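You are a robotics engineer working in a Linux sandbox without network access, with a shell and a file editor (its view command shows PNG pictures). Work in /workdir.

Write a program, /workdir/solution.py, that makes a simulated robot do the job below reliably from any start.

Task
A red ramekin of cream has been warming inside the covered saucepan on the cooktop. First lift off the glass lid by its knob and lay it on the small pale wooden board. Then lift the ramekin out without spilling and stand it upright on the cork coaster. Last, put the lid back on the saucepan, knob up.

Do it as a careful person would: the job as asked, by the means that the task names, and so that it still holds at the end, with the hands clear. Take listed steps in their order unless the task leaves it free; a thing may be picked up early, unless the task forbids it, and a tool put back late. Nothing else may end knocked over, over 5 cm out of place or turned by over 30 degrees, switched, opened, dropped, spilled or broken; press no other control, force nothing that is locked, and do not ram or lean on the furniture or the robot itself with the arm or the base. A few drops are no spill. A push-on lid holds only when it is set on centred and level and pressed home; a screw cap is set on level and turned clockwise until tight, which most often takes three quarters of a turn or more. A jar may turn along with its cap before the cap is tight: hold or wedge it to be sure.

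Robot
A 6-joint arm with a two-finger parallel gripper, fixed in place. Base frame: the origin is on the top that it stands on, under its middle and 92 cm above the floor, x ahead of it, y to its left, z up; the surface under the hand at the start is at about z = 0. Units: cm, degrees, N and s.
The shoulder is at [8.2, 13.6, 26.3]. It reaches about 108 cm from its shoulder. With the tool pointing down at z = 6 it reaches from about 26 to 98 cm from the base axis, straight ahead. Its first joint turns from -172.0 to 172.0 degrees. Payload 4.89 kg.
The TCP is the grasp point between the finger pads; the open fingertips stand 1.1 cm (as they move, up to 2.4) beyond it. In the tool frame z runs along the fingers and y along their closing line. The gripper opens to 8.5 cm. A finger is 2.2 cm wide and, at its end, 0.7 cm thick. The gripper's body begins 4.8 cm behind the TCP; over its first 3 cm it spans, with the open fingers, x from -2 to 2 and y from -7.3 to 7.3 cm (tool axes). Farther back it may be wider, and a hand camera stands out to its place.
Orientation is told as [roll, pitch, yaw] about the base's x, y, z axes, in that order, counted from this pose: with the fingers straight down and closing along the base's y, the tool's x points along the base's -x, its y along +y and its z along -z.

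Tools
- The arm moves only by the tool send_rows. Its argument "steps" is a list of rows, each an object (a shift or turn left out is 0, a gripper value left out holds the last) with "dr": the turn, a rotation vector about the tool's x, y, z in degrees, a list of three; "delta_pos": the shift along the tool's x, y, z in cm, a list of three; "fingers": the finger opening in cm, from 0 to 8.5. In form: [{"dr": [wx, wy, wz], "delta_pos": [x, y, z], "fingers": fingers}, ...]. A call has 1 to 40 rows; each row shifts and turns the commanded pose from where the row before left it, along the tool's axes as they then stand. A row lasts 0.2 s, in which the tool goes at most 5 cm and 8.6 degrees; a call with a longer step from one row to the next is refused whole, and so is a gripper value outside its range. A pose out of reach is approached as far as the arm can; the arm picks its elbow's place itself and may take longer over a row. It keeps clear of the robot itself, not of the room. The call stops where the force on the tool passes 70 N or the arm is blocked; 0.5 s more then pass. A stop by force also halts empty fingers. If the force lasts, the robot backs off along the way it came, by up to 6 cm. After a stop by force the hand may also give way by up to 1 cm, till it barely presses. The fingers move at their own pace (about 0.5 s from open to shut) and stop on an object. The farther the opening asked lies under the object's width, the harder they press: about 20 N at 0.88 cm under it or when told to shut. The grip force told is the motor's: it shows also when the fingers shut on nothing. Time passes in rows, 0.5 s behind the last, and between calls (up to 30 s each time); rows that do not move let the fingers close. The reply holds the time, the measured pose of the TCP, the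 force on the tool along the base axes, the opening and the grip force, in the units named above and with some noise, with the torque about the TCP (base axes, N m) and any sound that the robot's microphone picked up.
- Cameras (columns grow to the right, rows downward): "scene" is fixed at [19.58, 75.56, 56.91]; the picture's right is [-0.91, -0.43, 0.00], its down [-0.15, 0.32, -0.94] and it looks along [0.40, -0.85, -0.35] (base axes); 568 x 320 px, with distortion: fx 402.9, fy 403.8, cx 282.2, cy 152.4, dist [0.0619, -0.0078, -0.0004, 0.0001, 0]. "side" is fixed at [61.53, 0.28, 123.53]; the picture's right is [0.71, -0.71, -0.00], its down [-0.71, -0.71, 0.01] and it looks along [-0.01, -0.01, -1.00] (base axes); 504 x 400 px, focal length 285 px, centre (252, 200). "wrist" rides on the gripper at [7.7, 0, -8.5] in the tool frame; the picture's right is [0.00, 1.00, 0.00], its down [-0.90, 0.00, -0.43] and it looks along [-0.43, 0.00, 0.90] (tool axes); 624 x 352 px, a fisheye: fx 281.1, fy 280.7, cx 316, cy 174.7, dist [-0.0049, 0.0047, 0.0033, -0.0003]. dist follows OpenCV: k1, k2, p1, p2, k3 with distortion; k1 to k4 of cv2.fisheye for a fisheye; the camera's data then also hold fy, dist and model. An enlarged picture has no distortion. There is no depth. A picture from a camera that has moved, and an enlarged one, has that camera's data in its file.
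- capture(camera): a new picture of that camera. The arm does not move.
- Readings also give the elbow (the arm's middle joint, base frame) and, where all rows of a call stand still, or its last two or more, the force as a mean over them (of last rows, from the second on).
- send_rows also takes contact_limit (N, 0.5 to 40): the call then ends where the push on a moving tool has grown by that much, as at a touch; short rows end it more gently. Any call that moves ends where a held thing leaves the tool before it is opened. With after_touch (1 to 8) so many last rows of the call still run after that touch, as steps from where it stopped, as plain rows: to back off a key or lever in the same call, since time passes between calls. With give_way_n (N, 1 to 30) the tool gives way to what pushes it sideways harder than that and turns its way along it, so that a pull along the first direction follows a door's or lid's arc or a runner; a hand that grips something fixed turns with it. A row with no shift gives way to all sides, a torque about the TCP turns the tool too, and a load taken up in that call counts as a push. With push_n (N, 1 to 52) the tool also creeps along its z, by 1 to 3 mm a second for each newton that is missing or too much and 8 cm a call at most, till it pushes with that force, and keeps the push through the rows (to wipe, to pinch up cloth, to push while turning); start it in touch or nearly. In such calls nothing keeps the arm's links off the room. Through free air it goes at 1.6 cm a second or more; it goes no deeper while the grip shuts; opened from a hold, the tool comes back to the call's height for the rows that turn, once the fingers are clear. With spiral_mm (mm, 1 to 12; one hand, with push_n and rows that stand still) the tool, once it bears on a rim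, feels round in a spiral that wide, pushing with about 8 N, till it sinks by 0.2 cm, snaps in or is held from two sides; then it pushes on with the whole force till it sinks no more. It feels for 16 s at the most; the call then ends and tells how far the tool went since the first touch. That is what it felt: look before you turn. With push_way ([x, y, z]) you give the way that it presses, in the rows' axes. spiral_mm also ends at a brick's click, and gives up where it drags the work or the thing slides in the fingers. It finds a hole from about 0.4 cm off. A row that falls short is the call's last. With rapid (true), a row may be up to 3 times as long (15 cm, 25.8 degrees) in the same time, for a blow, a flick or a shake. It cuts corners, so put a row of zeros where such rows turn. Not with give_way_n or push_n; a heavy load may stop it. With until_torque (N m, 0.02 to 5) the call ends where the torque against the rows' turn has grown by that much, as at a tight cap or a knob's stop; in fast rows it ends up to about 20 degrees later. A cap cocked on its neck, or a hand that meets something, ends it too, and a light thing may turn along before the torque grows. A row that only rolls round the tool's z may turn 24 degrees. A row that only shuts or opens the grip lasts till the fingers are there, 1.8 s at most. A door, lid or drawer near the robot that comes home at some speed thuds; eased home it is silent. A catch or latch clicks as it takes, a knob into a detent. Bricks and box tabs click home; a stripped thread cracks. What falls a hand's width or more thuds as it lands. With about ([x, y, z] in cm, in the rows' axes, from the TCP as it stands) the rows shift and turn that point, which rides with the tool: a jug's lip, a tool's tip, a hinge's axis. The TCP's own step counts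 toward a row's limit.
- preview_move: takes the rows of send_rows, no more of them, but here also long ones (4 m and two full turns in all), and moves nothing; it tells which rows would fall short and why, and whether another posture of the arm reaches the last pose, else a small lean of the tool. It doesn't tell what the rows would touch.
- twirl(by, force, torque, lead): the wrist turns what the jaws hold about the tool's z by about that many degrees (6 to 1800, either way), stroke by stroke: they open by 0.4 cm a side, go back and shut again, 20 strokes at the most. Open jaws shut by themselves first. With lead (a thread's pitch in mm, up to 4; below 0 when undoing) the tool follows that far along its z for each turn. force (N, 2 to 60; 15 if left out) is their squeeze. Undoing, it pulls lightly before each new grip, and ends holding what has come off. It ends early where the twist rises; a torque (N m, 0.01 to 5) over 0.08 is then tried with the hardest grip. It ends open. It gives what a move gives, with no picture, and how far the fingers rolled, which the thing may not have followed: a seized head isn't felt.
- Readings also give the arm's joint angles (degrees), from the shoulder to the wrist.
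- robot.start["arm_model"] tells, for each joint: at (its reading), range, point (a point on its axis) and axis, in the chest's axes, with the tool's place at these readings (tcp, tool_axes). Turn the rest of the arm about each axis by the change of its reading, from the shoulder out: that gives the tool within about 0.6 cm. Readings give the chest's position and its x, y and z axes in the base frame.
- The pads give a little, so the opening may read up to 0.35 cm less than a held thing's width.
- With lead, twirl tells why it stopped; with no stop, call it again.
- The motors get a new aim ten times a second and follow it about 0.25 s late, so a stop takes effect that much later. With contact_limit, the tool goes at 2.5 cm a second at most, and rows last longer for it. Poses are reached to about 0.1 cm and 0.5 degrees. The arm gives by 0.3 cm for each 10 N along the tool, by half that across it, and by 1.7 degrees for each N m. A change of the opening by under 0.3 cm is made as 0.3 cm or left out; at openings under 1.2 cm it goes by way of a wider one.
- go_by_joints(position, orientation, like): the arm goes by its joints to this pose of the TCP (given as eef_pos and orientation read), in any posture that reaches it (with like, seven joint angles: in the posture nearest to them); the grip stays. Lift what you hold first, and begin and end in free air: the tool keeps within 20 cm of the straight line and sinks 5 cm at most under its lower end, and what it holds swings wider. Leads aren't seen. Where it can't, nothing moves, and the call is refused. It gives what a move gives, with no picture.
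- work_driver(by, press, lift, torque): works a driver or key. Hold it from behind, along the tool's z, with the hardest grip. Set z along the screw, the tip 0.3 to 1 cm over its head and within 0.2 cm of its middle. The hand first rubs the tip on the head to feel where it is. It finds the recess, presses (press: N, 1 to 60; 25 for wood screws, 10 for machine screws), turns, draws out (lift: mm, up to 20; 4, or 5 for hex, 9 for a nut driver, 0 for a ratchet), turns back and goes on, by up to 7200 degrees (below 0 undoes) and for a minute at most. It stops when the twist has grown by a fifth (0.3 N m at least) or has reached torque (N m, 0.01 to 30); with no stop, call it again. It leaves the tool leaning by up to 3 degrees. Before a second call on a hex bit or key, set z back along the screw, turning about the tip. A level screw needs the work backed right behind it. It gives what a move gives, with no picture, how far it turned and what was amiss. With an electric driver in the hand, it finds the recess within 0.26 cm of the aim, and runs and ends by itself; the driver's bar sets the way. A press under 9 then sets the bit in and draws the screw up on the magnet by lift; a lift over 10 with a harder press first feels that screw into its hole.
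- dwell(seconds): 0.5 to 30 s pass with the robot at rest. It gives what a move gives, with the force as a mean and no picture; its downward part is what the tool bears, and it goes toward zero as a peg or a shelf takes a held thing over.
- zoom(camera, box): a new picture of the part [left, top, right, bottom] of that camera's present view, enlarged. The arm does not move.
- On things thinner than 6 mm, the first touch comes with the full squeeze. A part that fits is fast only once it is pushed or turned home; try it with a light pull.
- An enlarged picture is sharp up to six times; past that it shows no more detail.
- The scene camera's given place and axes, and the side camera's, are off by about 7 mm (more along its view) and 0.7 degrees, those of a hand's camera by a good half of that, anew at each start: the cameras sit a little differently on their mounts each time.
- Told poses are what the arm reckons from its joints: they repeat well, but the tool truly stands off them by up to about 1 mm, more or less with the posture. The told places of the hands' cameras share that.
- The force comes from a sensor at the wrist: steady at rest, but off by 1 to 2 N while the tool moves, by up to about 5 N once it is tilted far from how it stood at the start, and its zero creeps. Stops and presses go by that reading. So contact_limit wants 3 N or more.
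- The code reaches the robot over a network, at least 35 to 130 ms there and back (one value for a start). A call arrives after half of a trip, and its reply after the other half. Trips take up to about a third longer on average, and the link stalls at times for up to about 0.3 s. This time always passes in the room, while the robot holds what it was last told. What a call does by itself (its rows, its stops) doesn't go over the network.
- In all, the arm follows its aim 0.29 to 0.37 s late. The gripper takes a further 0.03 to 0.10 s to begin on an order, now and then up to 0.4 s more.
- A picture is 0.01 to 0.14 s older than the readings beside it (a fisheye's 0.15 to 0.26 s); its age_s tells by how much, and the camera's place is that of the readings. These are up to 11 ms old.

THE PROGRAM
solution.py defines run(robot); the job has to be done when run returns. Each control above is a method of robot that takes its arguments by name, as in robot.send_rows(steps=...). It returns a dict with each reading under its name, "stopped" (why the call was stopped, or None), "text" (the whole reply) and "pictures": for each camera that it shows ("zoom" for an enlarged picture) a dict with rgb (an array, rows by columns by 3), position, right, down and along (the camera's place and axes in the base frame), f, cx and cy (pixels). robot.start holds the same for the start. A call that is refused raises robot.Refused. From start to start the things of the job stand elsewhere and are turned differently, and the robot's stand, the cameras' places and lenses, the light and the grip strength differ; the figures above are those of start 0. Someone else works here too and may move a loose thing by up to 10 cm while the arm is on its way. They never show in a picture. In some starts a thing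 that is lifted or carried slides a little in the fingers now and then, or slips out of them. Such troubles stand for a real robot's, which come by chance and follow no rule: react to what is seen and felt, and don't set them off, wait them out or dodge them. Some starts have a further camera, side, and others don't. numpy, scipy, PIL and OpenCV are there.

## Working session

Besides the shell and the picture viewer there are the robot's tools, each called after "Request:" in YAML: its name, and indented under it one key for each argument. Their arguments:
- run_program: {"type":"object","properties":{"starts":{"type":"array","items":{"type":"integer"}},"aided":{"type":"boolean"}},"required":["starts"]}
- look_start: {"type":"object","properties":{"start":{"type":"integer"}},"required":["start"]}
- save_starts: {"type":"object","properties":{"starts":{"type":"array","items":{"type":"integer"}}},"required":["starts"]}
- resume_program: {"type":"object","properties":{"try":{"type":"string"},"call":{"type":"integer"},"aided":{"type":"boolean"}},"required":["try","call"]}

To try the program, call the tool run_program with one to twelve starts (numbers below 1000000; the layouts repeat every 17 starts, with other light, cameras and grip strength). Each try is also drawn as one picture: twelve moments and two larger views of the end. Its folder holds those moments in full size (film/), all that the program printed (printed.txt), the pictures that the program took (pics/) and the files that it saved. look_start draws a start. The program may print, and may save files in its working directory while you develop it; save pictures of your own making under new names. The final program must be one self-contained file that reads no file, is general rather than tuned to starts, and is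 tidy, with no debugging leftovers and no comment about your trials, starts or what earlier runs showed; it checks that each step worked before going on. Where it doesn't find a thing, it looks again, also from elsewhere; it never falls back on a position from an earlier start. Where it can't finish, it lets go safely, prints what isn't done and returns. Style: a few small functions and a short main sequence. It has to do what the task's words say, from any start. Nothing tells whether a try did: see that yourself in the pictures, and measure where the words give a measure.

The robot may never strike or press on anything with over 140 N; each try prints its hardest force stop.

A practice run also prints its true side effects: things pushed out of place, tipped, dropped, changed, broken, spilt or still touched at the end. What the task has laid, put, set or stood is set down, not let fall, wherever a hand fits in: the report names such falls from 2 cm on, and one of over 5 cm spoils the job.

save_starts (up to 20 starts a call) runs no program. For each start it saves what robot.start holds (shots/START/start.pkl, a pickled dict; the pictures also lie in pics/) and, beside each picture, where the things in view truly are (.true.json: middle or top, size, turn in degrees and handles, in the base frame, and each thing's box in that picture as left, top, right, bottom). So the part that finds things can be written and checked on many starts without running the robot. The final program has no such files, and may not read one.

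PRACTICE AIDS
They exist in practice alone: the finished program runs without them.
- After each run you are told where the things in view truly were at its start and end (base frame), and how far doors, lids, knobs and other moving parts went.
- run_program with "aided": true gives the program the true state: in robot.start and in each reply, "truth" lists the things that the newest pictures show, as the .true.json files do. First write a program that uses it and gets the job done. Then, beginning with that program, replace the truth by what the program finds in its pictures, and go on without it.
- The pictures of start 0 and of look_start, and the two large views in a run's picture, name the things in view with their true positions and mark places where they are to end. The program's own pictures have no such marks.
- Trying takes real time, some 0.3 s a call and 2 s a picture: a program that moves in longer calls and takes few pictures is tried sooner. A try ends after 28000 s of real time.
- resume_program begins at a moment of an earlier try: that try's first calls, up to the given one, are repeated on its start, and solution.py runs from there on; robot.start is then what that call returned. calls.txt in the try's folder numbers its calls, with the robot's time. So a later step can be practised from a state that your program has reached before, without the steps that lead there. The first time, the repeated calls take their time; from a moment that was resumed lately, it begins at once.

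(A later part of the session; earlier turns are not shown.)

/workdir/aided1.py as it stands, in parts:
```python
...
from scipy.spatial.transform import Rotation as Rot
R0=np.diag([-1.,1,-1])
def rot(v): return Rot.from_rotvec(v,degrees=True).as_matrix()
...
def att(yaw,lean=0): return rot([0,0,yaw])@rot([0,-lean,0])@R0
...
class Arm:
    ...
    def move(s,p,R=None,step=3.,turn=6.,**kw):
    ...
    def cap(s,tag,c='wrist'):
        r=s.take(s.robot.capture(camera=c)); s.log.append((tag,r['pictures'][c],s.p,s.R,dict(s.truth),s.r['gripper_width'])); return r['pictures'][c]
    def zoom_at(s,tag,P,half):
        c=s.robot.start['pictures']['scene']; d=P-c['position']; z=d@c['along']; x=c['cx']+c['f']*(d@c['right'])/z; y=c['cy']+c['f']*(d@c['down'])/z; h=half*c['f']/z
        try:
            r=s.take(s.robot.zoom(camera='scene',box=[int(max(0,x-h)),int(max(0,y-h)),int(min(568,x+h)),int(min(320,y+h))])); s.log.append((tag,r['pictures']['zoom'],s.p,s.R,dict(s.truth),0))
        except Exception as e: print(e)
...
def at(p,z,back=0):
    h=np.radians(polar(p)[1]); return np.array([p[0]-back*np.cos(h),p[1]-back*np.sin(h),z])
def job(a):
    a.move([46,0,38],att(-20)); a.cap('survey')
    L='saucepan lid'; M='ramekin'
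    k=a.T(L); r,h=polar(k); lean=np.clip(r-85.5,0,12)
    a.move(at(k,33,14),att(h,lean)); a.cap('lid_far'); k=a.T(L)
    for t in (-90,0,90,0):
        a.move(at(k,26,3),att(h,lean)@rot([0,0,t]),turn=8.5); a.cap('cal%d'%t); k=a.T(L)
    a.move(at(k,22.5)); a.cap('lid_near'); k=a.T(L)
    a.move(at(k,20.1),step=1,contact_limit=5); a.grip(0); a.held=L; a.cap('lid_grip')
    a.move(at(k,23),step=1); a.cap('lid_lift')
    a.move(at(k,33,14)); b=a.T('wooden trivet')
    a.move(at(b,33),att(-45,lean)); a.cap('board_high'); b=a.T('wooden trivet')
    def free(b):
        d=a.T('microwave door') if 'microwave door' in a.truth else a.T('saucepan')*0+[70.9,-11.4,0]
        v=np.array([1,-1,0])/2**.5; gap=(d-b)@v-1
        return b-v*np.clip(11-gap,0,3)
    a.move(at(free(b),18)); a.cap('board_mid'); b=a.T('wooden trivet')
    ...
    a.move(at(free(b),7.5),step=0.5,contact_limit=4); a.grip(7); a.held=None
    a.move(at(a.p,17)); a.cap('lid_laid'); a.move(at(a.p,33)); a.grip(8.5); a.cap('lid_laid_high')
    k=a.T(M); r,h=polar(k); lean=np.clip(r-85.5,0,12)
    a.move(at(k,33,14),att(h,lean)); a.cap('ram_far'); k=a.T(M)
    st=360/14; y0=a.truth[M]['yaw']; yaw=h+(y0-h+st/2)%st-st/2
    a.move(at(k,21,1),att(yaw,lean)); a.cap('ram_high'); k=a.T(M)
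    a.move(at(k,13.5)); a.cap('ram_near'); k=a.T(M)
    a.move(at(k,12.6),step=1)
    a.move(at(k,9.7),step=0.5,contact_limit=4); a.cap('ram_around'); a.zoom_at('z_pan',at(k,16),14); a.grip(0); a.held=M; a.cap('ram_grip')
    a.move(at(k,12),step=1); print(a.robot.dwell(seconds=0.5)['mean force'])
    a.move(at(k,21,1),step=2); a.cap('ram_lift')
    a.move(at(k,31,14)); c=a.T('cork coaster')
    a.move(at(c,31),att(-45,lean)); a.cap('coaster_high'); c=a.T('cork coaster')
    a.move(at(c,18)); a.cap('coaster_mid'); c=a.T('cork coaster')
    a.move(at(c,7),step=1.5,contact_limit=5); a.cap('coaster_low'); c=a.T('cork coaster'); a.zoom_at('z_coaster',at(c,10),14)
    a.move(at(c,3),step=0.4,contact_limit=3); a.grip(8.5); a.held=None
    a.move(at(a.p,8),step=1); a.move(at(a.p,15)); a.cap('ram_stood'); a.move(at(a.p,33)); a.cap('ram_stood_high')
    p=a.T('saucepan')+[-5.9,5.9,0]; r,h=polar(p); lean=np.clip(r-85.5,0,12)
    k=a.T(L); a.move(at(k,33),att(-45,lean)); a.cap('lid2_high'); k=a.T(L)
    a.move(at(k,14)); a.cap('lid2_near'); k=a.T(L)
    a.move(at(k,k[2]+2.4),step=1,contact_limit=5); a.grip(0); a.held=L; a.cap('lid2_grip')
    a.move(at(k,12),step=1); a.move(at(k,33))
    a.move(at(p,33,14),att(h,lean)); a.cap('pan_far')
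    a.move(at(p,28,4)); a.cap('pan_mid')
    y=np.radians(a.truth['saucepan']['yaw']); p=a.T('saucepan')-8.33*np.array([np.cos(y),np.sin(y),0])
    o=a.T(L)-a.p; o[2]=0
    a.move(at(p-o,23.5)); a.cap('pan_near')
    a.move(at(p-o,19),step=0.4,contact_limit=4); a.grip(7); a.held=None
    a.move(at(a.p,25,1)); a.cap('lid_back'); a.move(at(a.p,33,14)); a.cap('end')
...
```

View /workdir/a.png

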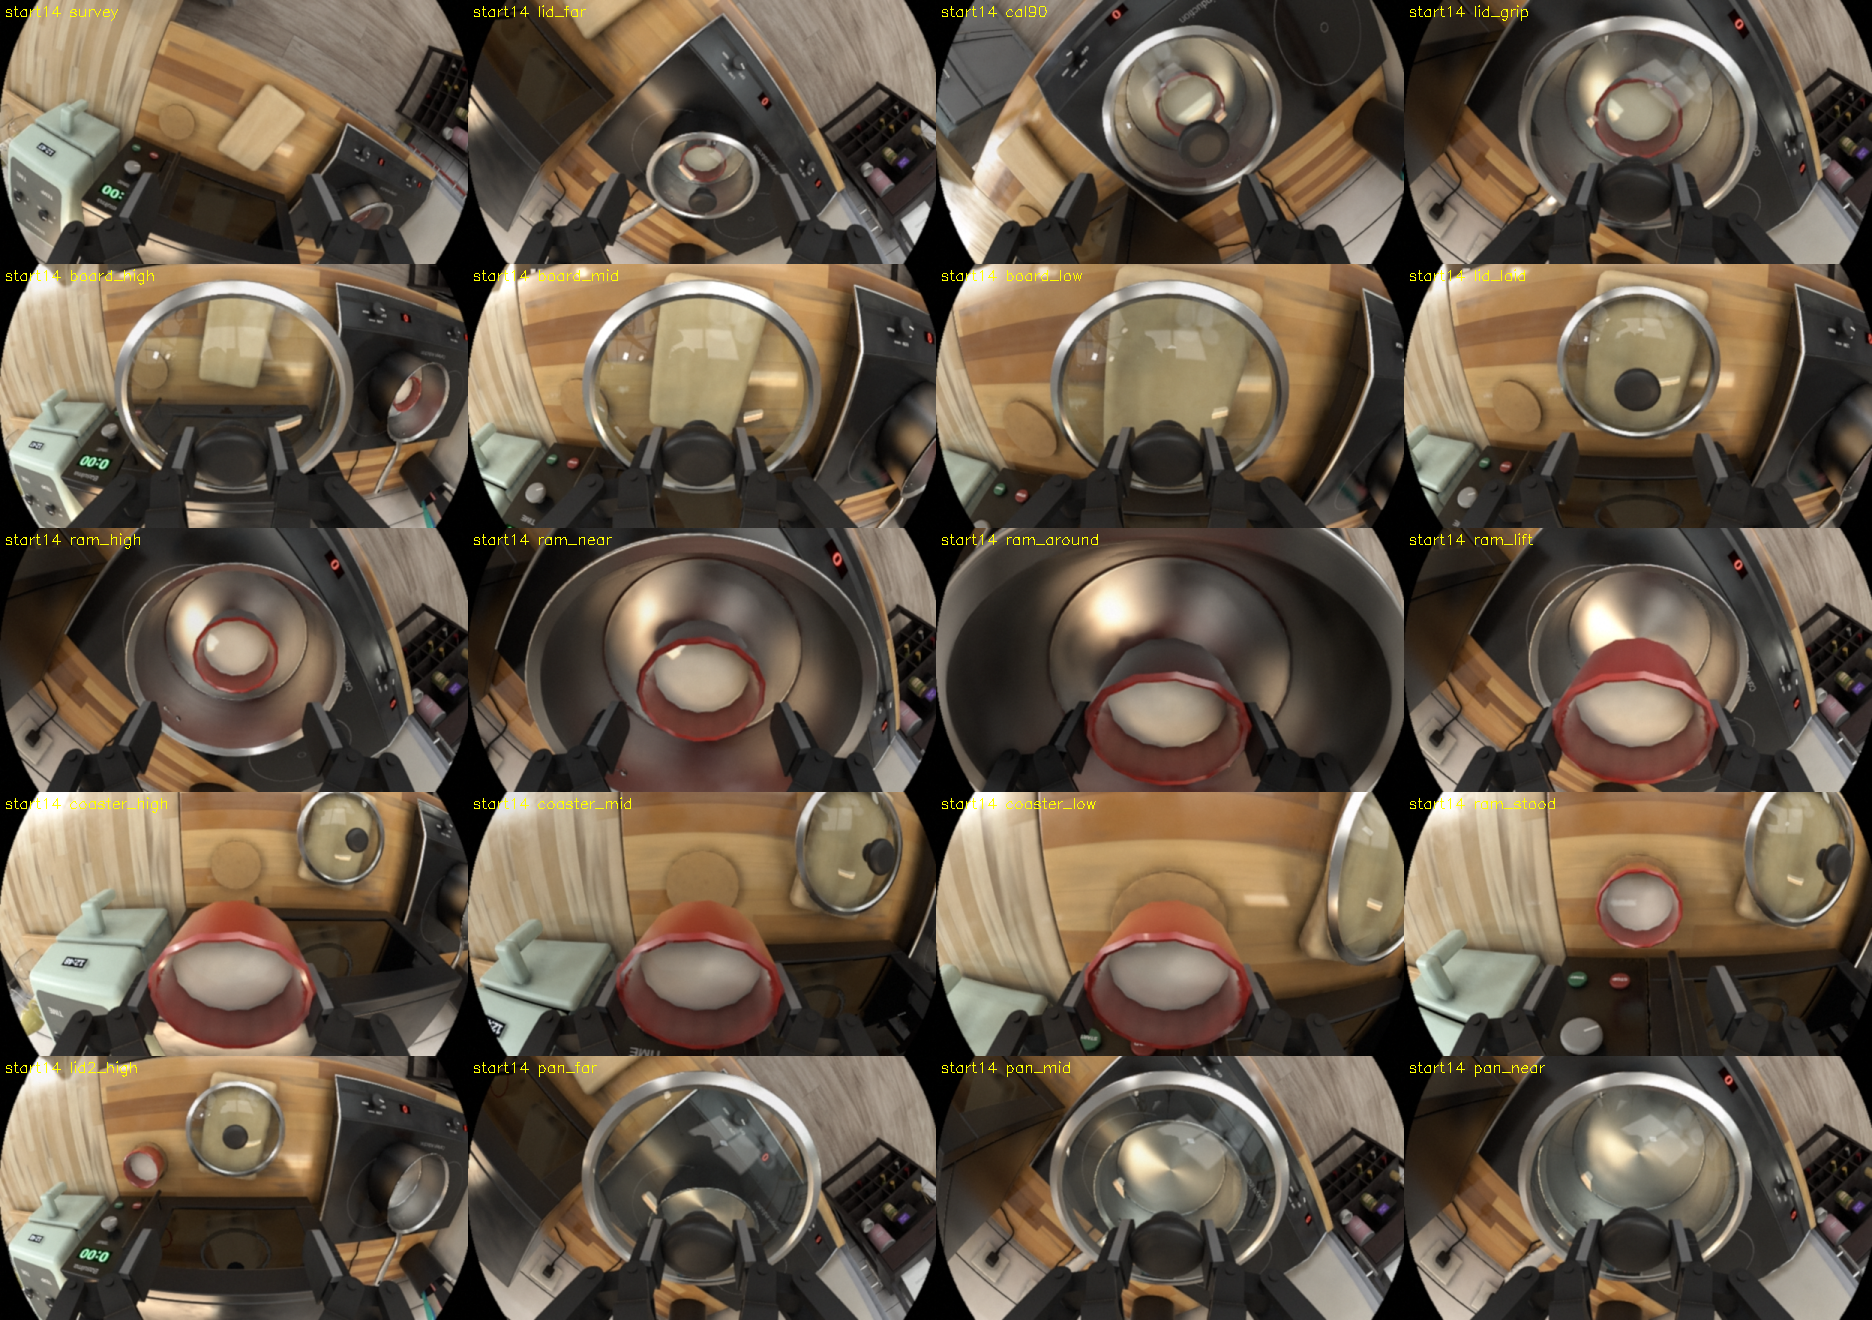

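View /workdir/b.png

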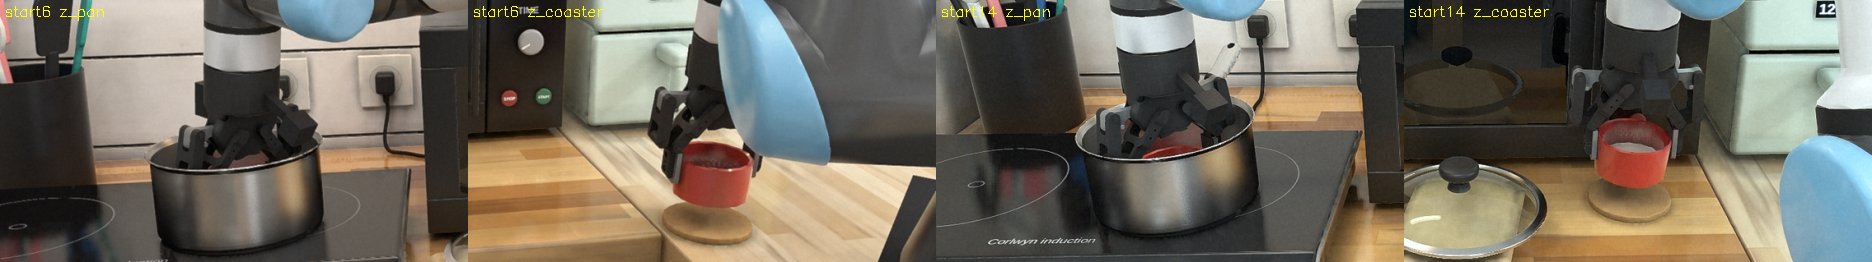

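```bash
cd /workdir; python3 - <<'E'
s=open('aided1.py').read()
s=s.replace("a.move([46,0,38],att(-20)); a.cap('survey')","a.move([48,-8,38],att(-20)); a.cap('survey'); a.move([72,14,36],att(0)); a.cap('survey2')")
s=s.replace("at(k,20.1)","at(k,20.55)").replace("k[2]+2.4","k[2]+2.85")
s=s.replace("a.zoom_at('z_pan',at(k,16),14); ","").replace("; a.zoom_at('z_coaster',at(c,10),14)","")
s=s.replace("R0=np.diag","_f=open('dbg.txt','w')\ndef print(*a): _f.write(' '.join(map(str,a))+'\\n'); _f.flush()\nR0=np.diag",1)
open('aided1.py','w').write(s)
E
cp aided1.py solution.py
```

```text
(no output)
```

Request:
run_program:
  starts: [17,18,19,20,21,24,25,26,27,28,29,30]
  aided: true

```text
start 17: the program ran to its end; ended at 130 s after 85 calls; force stops 0; side effects: none; picture: runs/004_start17/film.png
truly, at the start (base frame, cm): saucepan lid middle [91.0, 20.8, 17.7], turned -45.0 degrees; wooden trivet middle [51.3, -10.7, 1.5], turned -168.0 degrees; ramekin middle [91.0, 20.8, 8.8], turned -45.0 degrees; cork coaster middle [33.8, -26.9, 0.4], turned 179.0 degrees; saucepan middle [96.9, 14.9, 11.1], turned -45.0 degrees; microwave time dial middle [53.7, -25.6, 14.0], turned to 0.0 degrees (shut 0.0, open 240.0); microwave door middle [70.9, -11.4, 13.7], turned to 0.0 degrees (shut 0.0, open 95.0); microwave stop button middle [56.1, -24.5, 6.0], slid to -0.0 (shut 0.0, open 0.3); microwave start button middle [52.7, -27.9, 6.0], slid to -0.0 (shut 0.0, open 0.3); air fryer temperature dial middle [51.6, -45.5, 27.9], turned to 0.0 degrees (shut 0.0, open 180.0)
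truly, at the end (base frame, cm): saucepan lid middle [91.1, 20.7, 17.7], turned -41.0 degrees; wooden trivet middle [51.3, -10.6, 1.5], turned -168.0 degrees; ramekin middle [90.5, 20.5, 8.8], turned -45.0 degrees; cork coaster middle [33.9, -26.7, 0.4], turned 179.0 degrees; saucepan middle [96.9, 14.9, 11.1], turned -45.0 degrees; right cooktop dial middle [73.7, 25.3, 5.5], turned to 0.0 degrees (shut 0.0, open 150.0); microwave door middle [70.9, -11.4, 13.7], turned to 0.0 degrees (shut 0.0, open 95.0); cooktop middle [98.8, 28.5, 3.1], turned -135.0 degrees; left cooktop dial middle [94.2, 45.8, 5.5], turned to 0.0 degrees (shut 0.0, open 150.0)
truly, parts that move: microwave time dial turns from 0 (shut) to 240 (open) degrees: 0 at the start, 0 to 0 on the way, 0 at the end; microwave door turns from 0 (shut) to 95 (open) degrees: 0 at the start, 0 to 0 on the way, 0 at the end; microwave stop button slides from 0 (shut) to 3 (open) mm: -0 at the start, -0 to -0 on the way, -0 at the end; microwave start button slides from 0 (shut) to 3 (open) mm: -0 at the start, -0 to -0 on the way, -0 at the end; air fryer temperature dial turns from 0 (shut) to 180 (open) degrees: 0 at the start, 0 to 0 on the way, 0 at the end; air fryer time dial turns from 0 (shut) to 180 (open) degrees: 0 at the start, 0 to 0 on the way, 0 at the end; right cooktop dial turns from 0 (shut) to 150 (open) degrees: 0 at the start, 0 to 0 on the way, 0 at the end; left cooktop dial turns from 0 (shut) to 150 (open) degrees: 0 at the start, 0 to 0 on the way, 0 at the end

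start 18: the program ran to its end; ended at 123 s after 85 calls; force stops 0; side effects: ramekin was dropped, not set down; picture: runs/004_start18/film.png
truly, at the start (base frame, cm): saucepan lid middle [91.0, 20.7, 17.7], turned -45.0 degrees; wooden trivet middle [64.4, -4.0, 1.5], turned -137.0 degrees; ramekin middle [91.0, 20.7, 8.8], turned -45.0 degrees; cork coaster middle [46.3, -3.5, 0.4], turned 144.0 degrees; saucepan middle [96.9, 14.8, 11.1], turned -45.0 degrees
truly, at the end (base frame, cm): saucepan lid middle [91.0, 20.6, 17.7], turned -41.0 degrees; wooden trivet middle [64.4, -4.0, 1.5], turned -137.0 degrees; ramekin middle [90.1, 20.1, 8.8], turned -45.0 degrees; cork coaster middle [46.2, -3.6, 0.4], turned 144.0 degrees; saucepan middle [96.9, 14.8, 11.1], turned -45.0 degrees; right cooktop dial middle [73.7, 25.3, 5.5], turned to 0.0 degrees (shut 0.0, open 150.0); microwave door middle [70.9, -11.4, 13.7], turned to 0.0 degrees (shut 0.0, open 95.0); cooktop middle [98.8, 28.5, 3.1], turned -135.0 degrees; left cooktop dial middle [94.2, 45.8, 5.5], turned to 0.0 degrees (shut 0.0, open 150.0)
truly, parts that move: microwave time dial turns from 0 (shut) to 240 (open) degrees: 0 at the start, 0 to 0 on the way, 0 at the end; microwave door turns from 0 (shut) to 95 (open) degrees: 0 at the start, 0 to 0 on the way, 0 at the end; microwave stop button slides from 0 (shut) to 3 (open) mm: -0 at the start, -0 to -0 on the way, -0 at the end; microwave start button slides from 0 (shut) to 3 (open) mm: -0 at the start, -0 to -0 on the way, -0 at the end; air fryer temperature dial turns from 0 (shut) to 180 (open) degrees: 0 at the start, 0 to 0 on the way, 0 at the end; air fryer time dial turns from 0 (shut) to 180 (open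) degrees: 0 at the start, 0 to 0 on the way, 0 at the end; right cooktop dial turns from 0 (shut) to 150 (open) degrees: 0 at the start, 0 to 0 on the way, 0 at the end; left cooktop dial turns from 0 (shut) to 150 (open) degrees: 0 at the start, 0 to 0 on the way, 0 at the end

start 19: the program ran to its end; ended at 130 s after 85 calls; force stops 0; side effects: none; picture: runs/004_start19/film.png
truly, at the start (base frame, cm): saucepan lid middle [91.0, 20.8, 17.7], turned -45.0 degrees; wooden trivet middle [61.2, 0.0, 1.5], turned 142.0 degrees; ramekin middle [91.0, 20.8, 8.8], turned -45.0 degrees; cork coaster middle [36.2, -21.2, 0.4], turned 71.0 degrees; saucepan middle [96.9, 14.9, 11.1], turned -45.0 degrees; air fryer temperature dial middle [51.6, -45.5, 27.9], turned to 0.0 degrees (shut 0.0, open 180.0); microwave time dial middle [53.7, -25.6, 14.0], turned to 0.0 degrees (shut 0.0, open 240.0); air fryer time dial middle [45.5, -51.6, 27.9], turned to 0.0 degrees (shut 0.0, open 180.0); air fryer middle [49.5, -49.5, 14.9], turned -135.0 degrees; microwave start button middle [52.7, -27.9, 6.0], slid to -0.0 (shut 0.0, open 0.3); microwave stop button middle [56.1, -24.5, 6.0], slid to -0.0 (shut 0.0, open 0.3); microwave door middle [70.9, -11.4, 13.7], turned to 0.0 degrees (shut 0.0, open 95.0); microwave middle [78.4, -26.1, 13.0], turned -135.0 degrees; air fryer basket middle [44.8, -44.7, 6.7], slid to 0.0 (shut 0.0, open 19.0); plate cabinet door middle [73.8, -27.7, 77.4], turned to 0.0 degrees (shut 0.0, open 95.0)
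truly, at the end (base frame, cm): saucepan lid middle [91.0, 20.8, 17.7], turned -45.0 degrees; wooden trivet middle [61.2, 0.0, 1.5], turned 142.0 degrees; ramekin middle [36.1, -21.1, 2.9], turned -96.0 degrees; cork coaster middle [36.2, -21.2, 0.4], turned 71.0 degrees; saucepan middle [96.9, 14.9, 11.1], turned -45.0 degrees; right cooktop dial middle [73.7, 25.3, 5.5], turned to 0.0 degrees (shut 0.0, open 150.0); microwave door middle [70.9, -11.4, 13.7], turned to 0.0 degrees (shut 0.0, open 95.0); cooktop middle [98.8, 28.5, 3.1], turned -135.0 degrees; left cooktop dial middle [94.2, 45.8, 5.5], turned to 0.0 degrees (shut 0.0, open 150.0)
truly, parts that move: air fryer temperature dial turns from 0 (shut) to 180 (open) degrees: 0 at the start, 0 to 0 on the way, 0 at the end; microwave time dial turns from 0 (shut) to 240 (open) degrees: 0 at the start, 0 to 0 on the way, 0 at the end; air fryer time dial turns from 0 (shut) to 180 (open) degrees: 0 at the start, 0 to 0 on the way, 0 at the end; microwave start button slides from 0 (shut) to 3 (open) mm: -0 at the start, -0 to -0 on the way, -0 at the end; microwave stop button slides from 0 (shut) to 3 (open) mm: -0 at the start, -0 to -0 on the way, -0 at the end; microwave door turns from 0 (shut) to 95 (open) degrees: 0 at the start, 0 to 0 on the way, 0 at the end; air fryer basket slides from 0 (shut) to 190 (open) mm: 0 at the start, 0 to 0 on the way, 0 at the end; plate cabinet door turns from 0 (shut) to 95 (open) degrees: 0 at the start, 0 to 0 on the way, 0 at the end

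start 20: the program ran to its end; ended at 125 s after 87 calls; force stops 0; side effects: none; picture: runs/004_start20/film.png
truly, at the start (base frame, cm): saucepan lid middle [87.4, 24.3, 17.7], turned -45.0 degrees; wooden trivet middle [59.8, 5.5, 1.5], turned 118.0 degrees; ramekin middle [87.4, 24.3, 8.8], turned -45.0 degrees; cork coaster middle [36.2, -16.7, 0.4], turned 170.0 degrees; saucepan middle [93.3, 18.4, 11.1], turned -45.0 degrees; microwave door middle [67.3, -7.9, 13.7], turned to 0.0 degrees (shut 0.0, open 95.0); microwave time dial middle [50.2, -22.0, 14.0], turned to 0.0 degrees (shut 0.0, open 240.0); microwave stop button middle [52.6, -21.0, 6.0], slid to -0.0 (shut 0.0, open 0.3); microwave middle [74.9, -22.5, 13.0], turned -135.0 degrees; right cooktop dial middle [70.2, 28.9, 5.5], turned to 0.0 degrees (shut 0.0, open 150.0); microwave start button middle [49.2, -24.4, 6.0], slid to -0.0 (shut 0.0, open 0.3)
truly, at the end (base frame, cm): saucepan lid middle [59.9, 5.4, 5.9], turned -94.0 degrees; wooden trivet middle [59.9, 5.6, 1.5], turned 118.0 degrees; ramekin middle [36.2, -16.5, 2.9], turned -96.0 degrees; cork coaster middle [36.2, -16.7, 0.4], turned 170.0 degrees; saucepan middle [93.3, 18.4, 11.1], turned -45.0 degrees; right cooktop dial middle [70.2, 28.9, 5.5], turned to 0.0 degrees (shut 0.0, open 150.0); cooktop middle [95.3, 32.0, 3.1], turned -135.0 degrees; left cooktop dial middle [90.6, 49.4, 5.5], turned to 0.0 degrees (shut 0.0, open 150.0); microwave door middle [67.3, -7.9, 13.7], turned to 0.0 degrees (shut 0.0, open 95.0)
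truly, parts that move: microwave door turns from 0 (shut) to 95 (open) degrees: 0 at the start, 0 to 0 on the way, 0 at the end; microwave time dial turns from 0 (shut) to 240 (open) degrees: 0 at the start, 0 to 0 on the way, 0 at the end; microwave stop button slides from 0 (shut) to 3 (open) mm: -0 at the start, -0 to -0 on the way, -0 at the end; right cooktop dial turns from 0 (shut) to 150 (open) degrees: 0 at the start, 0 to 0 on the way, 0 at the end; microwave start button slides from 0 (shut) to 3 (open) mm: -0 at the start, -0 to -0 on the way, -0 at the end; air fryer temperature dial turns from 0 (shut) to 180 (open) degrees: 0 at the start, 0 to 0 on the way, 0 at the end; air fryer time dial turns from 0 (shut) to 180 (open) degrees: 0 at the start, 0 to 0 on the way, 0 at the end; left cooktop dial turns from 0 (shut) to 150 (open) degrees: 0 at the start, 0 to 0 on the way, 0 at the end

start 21: the program ran to its end; ended at 129 s after 85 calls; force stops 0; side effects: none; picture: runs/004_start21/film.png
truly, at the start (base frame, cm): saucepan lid middle [91.0, 20.7, 17.7], turned -45.0 degrees; wooden trivet middle [65.3, 2.8, 1.5], turned -110.0 degrees; ramekin middle [91.0, 20.7, 8.8], turned -45.0 degrees; cork coaster middle [40.9, -7.6, 0.4], turned 127.0 degrees; saucepan middle [96.9, 14.8, 11.1], turned -45.0 degrees; right cooktop dial middle [73.7, 25.3, 5.5], turned to 0.0 degrees (shut 0.0, open 150.0)
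truly, at the end (base frame, cm): saucepan lid middle [91.1, 20.6, 17.8], turned -44.0 degrees; wooden trivet middle [65.3, 2.8, 1.5], turned -110.0 degrees; ramekin middle [90.6, 20.7, 8.8], turned -45.0 degrees; cork coaster middle [40.7, -7.8, 0.4], turned 127.0 degrees; saucepan middle [96.9, 14.8, 11.1], turned -45.0 degrees; right cooktop dial middle [73.7, 25.3, 5.5], turned to 0.0 degrees (shut 0.0, open 150.0); microwave door middle [70.9, -11.4, 13.7], turned to 0.0 degrees (shut 0.0, open 95.0); cooktop middle [98.8, 28.5, 3.1], turned -135.0 degrees; left cooktop dial middle [94.2, 45.8, 5.5], turned to 0.0 degrees (shut 0.0, open 150.0)
truly, parts that move: right cooktop dial turns from 0 (shut) to 150 (open) degrees: 0 at the start, 0 to 0 on the way, 0 at the end; microwave time dial turns from 0 (shut) to 240 (open) degrees: 0 at the start, 0 to 0 on the way, 0 at the end; microwave door turns from 0 (shut) to 95 (open) degrees: 0 at the start, 0 to 0 on the way, 0 at the end; microwave stop button slides from 0 (shut) to 3 (open) mm: -0 at the start, -0 to -0 on the way, -0 at the end; microwave start button slides from 0 (shut) to 3 (open) mm: -0 at the start, -0 to -0 on the way, -0 at the end; air fryer temperature dial turns from 0 (shut) to 180 (open) degrees: 0 at the start, 0 to 0 on the way, 0 at the end; air fryer time dial turns from 0 (shut) to 180 (open) degrees: 0 at the start, 0 to 0 on the way, 0 at the end; left cooktop dial turns from 0 (shut) to 150 (open) degrees: 0 at the start, 0 to 0 on the way, 0 at the end

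start 24: the program ran to its end; ended at 119 s after 85 calls; force stops 0; side effects: none; picture: runs/004_start24/film.png
truly, at the start (base frame, cm): saucepan lid middle [91.0, 20.8, 17.7], turned -45.0 degrees; wooden trivet middle [59.1, 8.8, 1.5], turned -137.0 degrees; ramekin middle [91.0, 20.8, 8.8], turned -45.0 degrees; cork coaster middle [41.2, -14.0, 0.4], turned 115.0 degrees; saucepan middle [96.9, 14.9, 11.1], turned -45.0 degrees; microwave door middle [70.9, -11.4, 13.7], turned to 0.0 degrees (shut 0.0, open 95.0); microwave time dial middle [53.7, -25.6, 14.0], turned to 0.0 degrees (shut 0.0, open 240.0); microwave stop button middle [56.1, -24.5, 6.0], slid to -0.0 (shut 0.0, open 0.3); microwave start button middle [52.7, -27.9, 6.0], slid to -0.0 (shut 0.0, open 0.3); air fryer temperature dial middle [51.6, -45.5, 27.9], turned to 0.0 degrees (shut 0.0, open 180.0); microwave middle [78.4, -26.1, 13.0], turned -135.0 degrees
truly, at the end (base frame, cm): saucepan lid middle [91.1, 20.7, 17.7], turned -41.0 degrees; wooden trivet middle [59.1, 8.8, 1.5], turned -137.0 degrees; ramekin middle [41.2, -13.9, 2.9], turned -96.0 degrees; cork coaster middle [41.2, -14.0, 0.4], turned 115.0 degrees; saucepan middle [96.9, 14.9, 11.1], turned -45.0 degrees; right cooktop dial middle [73.7, 25.3, 5.5], turned to 0.0 degrees (shut 0.0, open 150.0); microwave door middle [70.9, -11.4, 13.7], turned to 0.0 degrees (shut 0.0, open 95.0); cooktop middle [98.8, 28.5, 3.1], turned -135.0 degrees; left cooktop dial middle [94.2, 45.8, 5.5], turned to 0.0 degrees (shut 0.0, open 150.0)
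truly, parts that move: microwave door turns from 0 (shut) to 95 (open) degrees: 0 at the start, 0 to 0 on the way, 0 at the end; microwave time dial turns from 0 (shut) to 240 (open) degrees: 0 at the start, 0 to 0 on the way, 0 at the end; microwave stop button slides from 0 (shut) to 3 (open) mm: -0 at the start, -0 to -0 on the way, -0 at the end; microwave start button slides from 0 (shut) to 3 (open) mm: -0 at the start, -0 to -0 on the way, -0 at the end; air fryer temperature dial turns from 0 (shut) to 180 (open) degrees: 0 at the start, 0 to 0 on the way, 0 at the end; air fryer time dial turns from 0 (shut) to 180 (open) degrees: 0 at the start, 0 to 0 on the way, 0 at the end; right cooktop dial turns from 0 (shut) to 150 (open) degrees: 0 at the start, 0 to 0 on the way, 0 at the end; left cooktop dial turns from 0 (shut) to 150 (open) degrees: 0 at the start, 0 to 0 on the way, 0 at the end

start 25: the program ran to its end; ended at 130 s after 85 calls; force stops 0; side effects: none; picture: runs/004_start25/film.png
truly, at the start (base frame, cm): saucepan lid middle [91.0, 20.8, 17.7], turned -45.0 degrees; wooden trivet middle [64.6, 1.7, 1.5], turned 98.0 degrees; ramekin middle [91.0, 20.8, 8.8], turned -45.0 degrees; cork coaster middle [34.8, -14.3, 0.4], turned -13.0 degrees; saucepan middle [96.9, 14.9, 11.1], turned -45.0 degrees; right cooktop dial middle [73.7, 25.3, 5.5], turned to 0.0 degrees (shut 0.0, open 150.0); microwave door middle [70.9, -11.4, 13.7], turned to 0.0 degrees (shut 0.0, open 95.0)
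truly, at the end (base frame, cm): saucepan lid middle [91.0, 20.8, 17.7], turned -45.0 degrees; wooden trivet middle [64.6, 1.7, 1.5], turned 98.0 degrees; ramekin middle [34.8, -14.3, 2.9], turned -97.0 degrees; cork coaster middle [34.8, -14.3, 0.4], turned -13.0 degrees; saucepan middle [96.9, 14.9, 11.1], turned -45.0 degrees; right cooktop dial middle [73.7, 25.3, 5.5], turned to 0.0 degrees (shut 0.0, open 150.0); microwave door middle [70.9, -11.4, 13.7], turned to 0.0 degrees (shut 0.0, open 95.0); cooktop middle [98.8, 28.5, 3.1], turned -135.0 degrees; left cooktop dial middle [94.2, 45.8, 5.5], turned to 0.0 degrees (shut 0.0, open 150.0)
truly, parts that move: right cooktop dial turns from 0 (shut) to 150 (open) degrees: 0 at the start, 0 to 0 on the way, 0 at the end; microwave door turns from 0 (shut) to 95 (open) degrees: 0 at the start, 0 to 0 on the way, 0 at the end; microwave time dial turns from 0 (shut) to 240 (open) degrees: 0 at the start, 0 to 0 on the way, 0 at the end; microwave stop button slides from 0 (shut) to 3 (open) mm: -0 at the start, -0 to -0 on the way, -0 at the end; microwave start button slides from 0 (shut) to 3 (open) mm: -0 at the start, -0 to -0 on the way, -0 at the end; air fryer temperature dial turns from 0 (shut) to 180 (open) degrees: 0 at the start, 0 to 0 on the way, 0 at the end; air fryer time dial turns from 0 (shut) to 180 (open) degrees: 0 at the start, 0 to 0 on the way, 0 at the end; left cooktop dial turns from 0 (shut) to 150 (open) degrees: 0 at the start, 0 to 0 on the way, 0 at the end

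start 26: the program ran to its end; ended at 126 s after 85 calls; force stops 0; side effects: none; picture: runs/004_start26/film.png
truly, at the start (base frame, cm): saucepan lid middle [91.0, 20.7, 17.7], turned -45.0 degrees; wooden trivet middle [55.3, -2.4, 1.5], turned 96.0 degrees; ramekin middle [91.0, 20.7, 8.8], turned -45.0 degrees; cork coaster middle [43.0, -21.2, 0.4], turned 22.0 degrees; saucepan middle [96.9, 14.8, 11.1], turned -45.0 degrees; microwave door middle [70.9, -11.4, 13.7], turned to 0.0 degrees (shut 0.0, open 95.0); microwave time dial middle [53.7, -25.6, 14.0], turned to 0.0 degrees (shut 0.0, open 240.0); microwave stop button middle [56.1, -24.6, 6.0], slid to -0.0 (shut 0.0, open 0.3)
truly, at the end (base frame, cm): saucepan lid middle [91.0, 20.7, 17.7], turned -45.0 degrees; wooden trivet middle [55.3, -2.4, 1.5], turned 96.0 degrees; ramekin middle [43.0, -21.1, 2.9], turned -96.0 degrees; cork coaster middle [43.0, -21.2, 0.4], turned 22.0 degrees; saucepan middle [96.9, 14.8, 11.1], turned -45.0 degrees; right cooktop dial middle [73.7, 25.3, 5.5], turned to 0.0 degrees (shut 0.0, open 150.0); microwave door middle [70.9, -11.4, 13.7], turned to 0.0 degrees (shut 0.0, open 95.0); cooktop middle [98.8, 28.5, 3.1], turned -135.0 degrees; left cooktop dial middle [94.2, 45.8, 5.5], turned to 0.0 degrees (shut 0.0, open 150.0)
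truly, parts that move: microwave door turns from 0 (shut) to 95 (open) degrees: 0 at the start, 0 to 0 on the way, 0 at the end; microwave time dial turns from 0 (shut) to 240 (open) degrees: 0 at the start, 0 to 0 on the way, 0 at the end; microwave stop button slides from 0 (shut) to 3 (open) mm: -0 at the start, -0 to -0 on the way, -0 at the end; microwave start button slides from 0 (shut) to 3 (open) mm: -0 at the start, -0 to -0 on the way, -0 at the end; air fryer temperature dial turns from 0 (shut) to 180 (open) degrees: 0 at the start, 0 to 0 on the way, 0 at the end; air fryer time dial turns from 0 (shut) to 180 (open) degrees: 0 at the start, 0 to 0 on the way, 0 at the end; right cooktop dial turns from 0 (shut) to 150 (open) degrees: 0 at the start, 0 to 0 on the way, 0 at the end; left cooktop dial turns from 0 (shut) to 150 (open) degrees: 0 at the start, 0 to 0 on the way, 0 at the end

start 27: the program ran to its end; ended at 127 s after 85 calls; force stops 0; side effects: none; picture: runs/004_start27/film.png
truly, at the start (base frame, cm): saucepan lid middle [98.1, 13.7, 17.7], turned -45.0 degrees; wooden trivet middle [65.0, -4.2, 1.5], turned 149.0 degrees; ramekin middle [98.1, 13.7, 8.8], turned -45.0 degrees; cork coaster middle [47.2, -12.7, 0.4], turned -168.0 degrees; saucepan middle [103.9, 7.8, 11.1], turned -45.0 degrees
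truly, at the end (base frame, cm): saucepan lid middle [98.0, 13.7, 17.7], turned -45.0 degrees; wooden trivet middle [65.0, -4.2, 1.5], turned 149.0 degrees; ramekin middle [46.9, -12.6, 2.9], turned -97.0 degrees; cork coaster middle [47.2, -12.6, 0.4], turned -168.0 degrees; saucepan middle [103.9, 7.8, 11.1], turned -45.0 degrees; right cooktop dial middle [80.8, 18.2, 5.5], turned to 0.0 degrees (shut 0.0, open 150.0); microwave door middle [77.9, -18.5, 13.7], turned to 0.0 degrees (shut 0.0, open 95.0); cooktop middle [105.9, 21.4, 3.1], turned -135.0 degrees; left cooktop dial middle [101.3, 38.7, 5.5], turned to 0.0 degrees (shut 0.0, open 150.0)
truly, parts that move: microwave time dial turns from 0 (shut) to 240 (open) degrees: 0 at the start, 0 to 0 on the way, 0 at the end; microwave door turns from 0 (shut) to 95 (open) degrees: 0 at the start, 0 to 0 on the way, 0 at the end; microwave stop button slides from 0 (shut) to 3 (open) mm: -0 at the start, -0 to -0 on the way, -0 at the end; microwave start button slides from 0 (shut) to 3 (open) mm: -0 at the start, -0 to -0 on the way, -0 at the end; right cooktop dial turns from 0 (shut) to 150 (open) degrees: 0 at the start, 0 to 0 on the way, 0 at the end; left cooktop dial turns from 0 (shut) to 150 (open) degrees: 0 at the start, 0 to 0 on the way, 0 at the end; air fryer temperature dial turns from 0 (shut) to 180 (open) degrees: 0 at the start, 0 to 0 on the way, 0 at the end; air fryer basket slides from 0 (shut) to 190 (open) mm: 0 at the start, 0 to 0 on the way, 0 at the end

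start 28: the program ran to its end; ended at 131 s after 85 calls; force stops 0; side effects: none; picture: runs/004_start28/film.png
truly, at the start (base frame, cm): saucepan lid middle [91.0, 20.8, 17.7], turned -45.0 degrees; wooden trivet middle [57.6, 2.9, 1.5], turned -43.0 degrees; ramekin middle [91.0, 20.8, 8.8], turned -45.0 degrees; cork coaster middle [53.4, -13.3, 0.4], turned -130.0 degrees; saucepan middle [96.9, 14.9, 11.1], turned -45.0 degrees; microwave time dial middle [53.7, -25.6, 14.0], turned to 0.0 degrees (shut 0.0, open 240.0); air fryer temperature dial middle [51.6, -45.5, 27.9], turned to 0.0 degrees (shut 0.0, open 180.0); air fryer time dial middle [45.5, -51.6, 27.9], turned to 0.0 degrees (shut 0.0, open 180.0); microwave door middle [70.9, -11.4, 13.7], turned to 0.0 degrees (shut 0.0, open 95.0); microwave stop button middle [56.1, -24.5, 6.0], slid to -0.0 (shut 0.0, open 0.3); microwave start button middle [52.7, -27.9, 6.0], slid to -0.0 (shut 0.0, open 0.3); microwave middle [78.4, -26.1, 13.0], turned -135.0 degrees; air fryer middle [49.5, -49.5, 14.9], turned -135.0 degrees; air fryer basket middle [44.8, -44.7, 6.7], slid to 0.0 (shut 0.0, open 19.0); plate cabinet door middle [73.8, -27.7, 77.4], turned to 0.0 degrees (shut 0.0, open 95.0)
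truly, at the end (base frame, cm): saucepan lid middle [91.1, 20.9, 17.8], turned -45.0 degrees; wooden trivet middle [57.6, 2.9, 1.5], turned -43.0 degrees; ramekin middle [90.1, 20.6, 8.8], turned -45.0 degrees; cork coaster middle [53.3, -13.5, 0.4], turned -130.0 degrees; saucepan middle [96.9, 14.9, 11.1], turned -45.0 degrees; right cooktop dial middle [73.7, 25.3, 5.5], turned to 0.0 degrees (shut 0.0, open 150.0); microwave door middle [70.9, -11.4, 13.7], turned to 0.0 degrees (shut 0.0, open 95.0); cooktop middle [98.8, 28.5, 3.1], turned -135.0 degrees; left cooktop dial middle [94.2, 45.8, 5.5], turned to 0.0 degrees (shut 0.0, open 150.0)
truly, parts that move: microwave time dial turns from 0 (shut) to 240 (open) degrees: 0 at the start, 0 to 0 on the way, 0 at the end; air fryer temperature dial turns from 0 (shut) to 180 (open) degrees: 0 at the start, 0 to 0 on the way, 0 at the end; air fryer time dial turns from 0 (shut) to 180 (open) degrees: 0 at the start, 0 to 0 on the way, 0 at the end; microwave door turns from 0 (shut) to 95 (open) degrees: 0 at the start, 0 to 0 on the way, 0 at the end; microwave stop button slides from 0 (shut) to 3 (open) mm: -0 at the start, -0 to -0 on the way, -0 at the end; microwave start button slides from 0 (shut) to 3 (open) mm: -0 at the start, -0 to -0 on the way, -0 at the end; air fryer basket slides from 0 (shut) to 190 (open) mm: 0 at the start, 0 to 0 on the way, 0 at the end; plate cabinet door turns from 0 (shut) to 95 (open) degrees: 0 at the start, 0 to 0 on the way, 0 at the end

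start 29: the program ran to its end; ended at 124 s after 87 calls; force stops 0; side effects: none; picture: runs/004_start29/film.png
truly, at the start (base frame, cm): saucepan lid middle [91.0, 20.8, 17.7], turned -45.0 degrees; wooden trivet middle [62.2, 2.4, 1.5], turned 102.0 degrees; ramekin middle [91.0, 20.8, 8.8], turned -45.0 degrees; cork coaster middle [45.2, -5.6, 0.4], turned 27.0 degrees; saucepan middle [96.9, 14.9, 11.1], turned -45.0 degrees; microwave door middle [70.9, -11.4, 13.7], turned to 0.0 degrees (shut 0.0, open 95.0); microwave time dial middle [53.7, -25.6, 14.0], turned to 0.0 degrees (shut 0.0, open 240.0); microwave stop button middle [56.1, -24.5, 6.0], slid to -0.0 (shut 0.0, open 0.3); microwave start button middle [52.7, -27.9, 6.0], slid to -0.0 (shut 0.0, open 0.3)
truly, at the end (base frame, cm): saucepan lid middle [61.4, 2.1, 5.9], turned -90.0 degrees; wooden trivet middle [62.2, 2.4, 1.5], turned 102.0 degrees; ramekin middle [45.2, -5.7, 2.9], turned -96.0 degrees; cork coaster middle [45.2, -5.6, 0.4], turned 27.0 degrees; saucepan middle [96.9, 14.9, 11.1], turned -45.0 degrees; right cooktop dial middle [73.7, 25.3, 5.5], turned to 0.0 degrees (shut 0.0, open 150.0); cooktop middle [98.8, 28.5, 3.1], turned -135.0 degrees; left cooktop dial middle [94.2, 45.8, 5.5], turned to 0.0 degrees (shut 0.0, open 150.0); microwave door middle [70.9, -11.4, 13.7], turned to 0.0 degrees (shut 0.0, open 95.0)
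truly, parts that move: microwave door turns from 0 (shut) to 95 (open) degrees: 0 at the start, 0 to 0 on the way, 0 at the end; microwave time dial turns from 0 (shut) to 240 (open) degrees: 0 at the start, 0 to 0 on the way, 0 at the end; microwave stop button slides from 0 (shut) to 3 (open) mm: -0 at the start, -0 to -0 on the way, -0 at the end; microwave start button slides from 0 (shut) to 3 (open) mm: -0 at the start, -0 to -0 on the way, -0 at the end; air fryer temperature dial turns from 0 (shut) to 180 (open) degrees: 0 at the start, 0 to 0 on the way, 0 at the end; air fryer time dial turns from 0 (shut) to 180 (open) degrees: 0 at the start, 0 to 0 on the way, 0 at the end; right cooktop dial turns from 0 (shut) to 150 (open) degrees: 0 at the start, 0 to 0 on the way, 0 at the end; left cooktop dial turns from 0 (shut) to 150 (open) degrees: 0 at the start, 0 to 0 on the way, 0 at the end

start 30: the program ran to its end; ended at 125 s after 85 calls; force stops 0; side effects: none; picture: runs/004_start30/film.png
truly, at the start (base frame, cm): saucepan lid middle [91.0, 20.7, 17.7], turned -45.0 degrees; wooden trivet middle [58.5, 2.1, 1.5], turned 28.0 degrees; ramekin middle [91.0, 20.7, 8.8], turned -45.0 degrees; cork coaster middle [50.1, -19.7, 0.4], turned 12.0 degrees; saucepan middle [96.9, 14.8, 11.1], turned -45.0 degrees
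truly, at the end (base frame, cm): saucepan lid middle [91.0, 20.8, 17.7], turned -44.0 degrees; wooden trivet middle [58.5, 2.1, 1.5], turned 28.0 degrees; ramekin middle [50.0, -19.7, 2.9], turned -96.0 degrees; cork coaster middle [50.1, -19.7, 0.4], turned 12.0 degrees; saucepan middle [96.9, 14.8, 11.1], turned -45.0 degrees; right cooktop dial middle [73.7, 25.3, 5.5], turned to 0.0 degrees (shut 0.0, open 150.0); microwave door middle [70.9, -11.4, 13.7], turned to 0.0 degrees (shut 0.0, open 95.0); cooktop middle [98.8, 28.5, 3.1], turned -135.0 degrees; left cooktop dial middle [94.2, 45.8, 5.5], turned to 0.0 degrees (shut 0.0, open 150.0)
truly, parts that move: microwave time dial turns from 0 (shut) to 240 (open) degrees: 0 at the start, 0 to 0 on the way, 0 at the end; microwave door turns from 0 (shut) to 95 (open) degrees: 0 at the start, 0 to 0 on the way, 0 at the end; microwave stop button slides from 0 (shut) to 3 (open) mm: -0 at the start, -0 to -0 on the way, -0 at the end; microwave start button slides from 0 (shut) to 3 (open) mm: -0 at the start, -0 to -0 on the way, -0 at the end; air fryer temperature dial turns from 0 (shut) to 180 (open) degrees: 0 at the start, 0 to 0 on the way, 0 at the end; air fryer time dial turns from 0 (shut) to 180 (open) degrees: 0 at the start, 0 to 0 on the way, 0 at the end; right cooktop dial turns from 0 (shut) to 150 (open) degrees: 0 at the start, 0 to 0 on the way, 0 at the end; left cooktop dial turns from 0 (shut) to 150 (open) degrees: 0 at the start, 0 to 0 on the way, 0 at the end
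```

```bash
cd /workdir; for s in 17 18 21 28 20 29; do echo == $s; grep -B1 -E '!!|left the|heard|sound|thud' runs/004_start$s/dbg.txt | sed -E 's/err \[[^]]*\] //; s/stopped in row ([0-9]+): the force on the tool changed.*/touch/' | cut -c1-230 | head -8; done; echo; for s in 19 24 25 26 27 30; do echo == $s; grep -E '!!' runs/004_start$s/dbg.txt;  grep -o 'inhand.*tilt [0-9]*' runs/004_start$s/dbg.txt | awk '{printf "%s%s ", $(NF-2), $NF}'; echo; done
```

```text
== 17
[0.31, -0.05, -2.08]
mv [90.  20.7 21. ] F [0.0, -0.5, -0.1] w 0.32 elb 40.0 inhand [ 0.  -0.2 11.8] tilt 0 stopped in row 7: the held thing left the tool; the commanded pose is now the measured one 
== 18
[-0.21, 0.15, -1.1]
mv [90.  20.6 21. ] F [0.2, -0.1, 0.9] w 3.14 elb 39.6 inhand [ 0.3 -0.4 12.2] tilt 0 stopped in row 7: the held thing left the tool; the commanded pose is now the measured one 
== 21
[-0.3, 0.2, -1.83]
mv [90.  20.6 21. ] F [0.2, 0.3, -0.1] w 0.0 elb 40.7 inhand [-0.1  0.  10.3] tilt 0 stopped in row 6: the held thing left the tool; the commanded pose is now the measured one 
--
mv [40.9 -7.6  3. ] F [0.4, 0.3, 1.0] w 0.0 elb 148.6 inhand [-15.5  55.   -5.1] tilt 0 touch
   !! cork coaster [40.9, -7.6, 0.4] -> [40.7, -7.8, 0.4] 127.0 0 t 90.3 tcp [40.91 -7.54  3.2 ]
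== 28
[-1.05, -0.47, -2.24]
mv [90.  20.7 21. ] F [-0.6, 0.3, -0.7] w 0.0 elb 40.3 inhand [ 0.4 -0.2 12. ] tilt 0 stopped in row 7: the held thing left the tool; the commanded pose is now the measured one 
== 20
grip 4.08 23.3 [-1.1, 0.1, 1.2] [0.17, -0.19, 0.04]
mv [59.9  5.4 12. ] F [0.0, -0.2, -0.1] w 0.0 elb 115.8 inhand [-0.   0.   6.1] tilt 0 stopped in row 5: the held thing left the tool; the commanded pose is now the measured one 
== 29
grip 4.05 26.5 [-0.4, 0.9, 2.1] [-0.33, 0.46, -0.13]
mv [62.1  2.4 12. ] F [1.0, 0.2, -0.4] w 0.0 elb 113.4 inhand [ 0.5 -0.8  6.1] tilt 0 stopped in row 5: the held thing left the tool; the commanded pose is now the measured one 

== 19
2.9]0 2.8]0 2.8]1 2.9]1 2.8]1 2.8]0 ]0 0.9]0 0.9]0 0.9]0 0.9]0 0.8]0 0.8]0 2.8]0 2.8]0 2.9]0 2.8]0 2.8]0 2.8]0 
== 24
]0 2.9]0 2.9]0 3.3]1 3.2]1 3.2]0 0.9]0 ]0 0.9]0 0.9]0 ]0 0.9]0 ]0 2.9]0 2.9]0 3.4]2 3.5]2 3.5]2 3.4]1 
== 25
2.9]0 2.8]0 2.8]0 2.9]0 2.9]0 2.9]0 0.8]0 0.9]0 0.9]0 0.8]1 0.8]1 0.9]1 0.8]0 2.8]0 2.8]0 2.9]0 2.8]0 2.8]0 2.9]0 
== 26
2.9]0 2.8]0 2.9]1 2.9]1 2.9]1 2.9]0 0.8]0 0.9]0 1.]0 0.9]0 0.9]0 0.9]0 0.9]0 2.9]0 2.9]0 2.9]0 2.8]0 2.9]0 2.9]0 
== 27
2.7]0 2.7]0 3.3]1 3.3]0 3.3]0 3.3]0 0.9]0 0.6]3 0.7]3 1.1]6 1.1]5 1.1]5 1.2]4 2.9]0 2.9]0 3.3]0 3.8]1 3.8]1 3.8]0 
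== 30
2.8]0 2.8]0 2.9]0 2.8]0 2.8]0 2.8]0 0.9]0 0.8]0 0.8]0 0.8]0 0.9]0 0.9]0 0.8]0 2.8]0 2.7]0 2.8]0 2.8]0 2.8]0 2.8]0 
```

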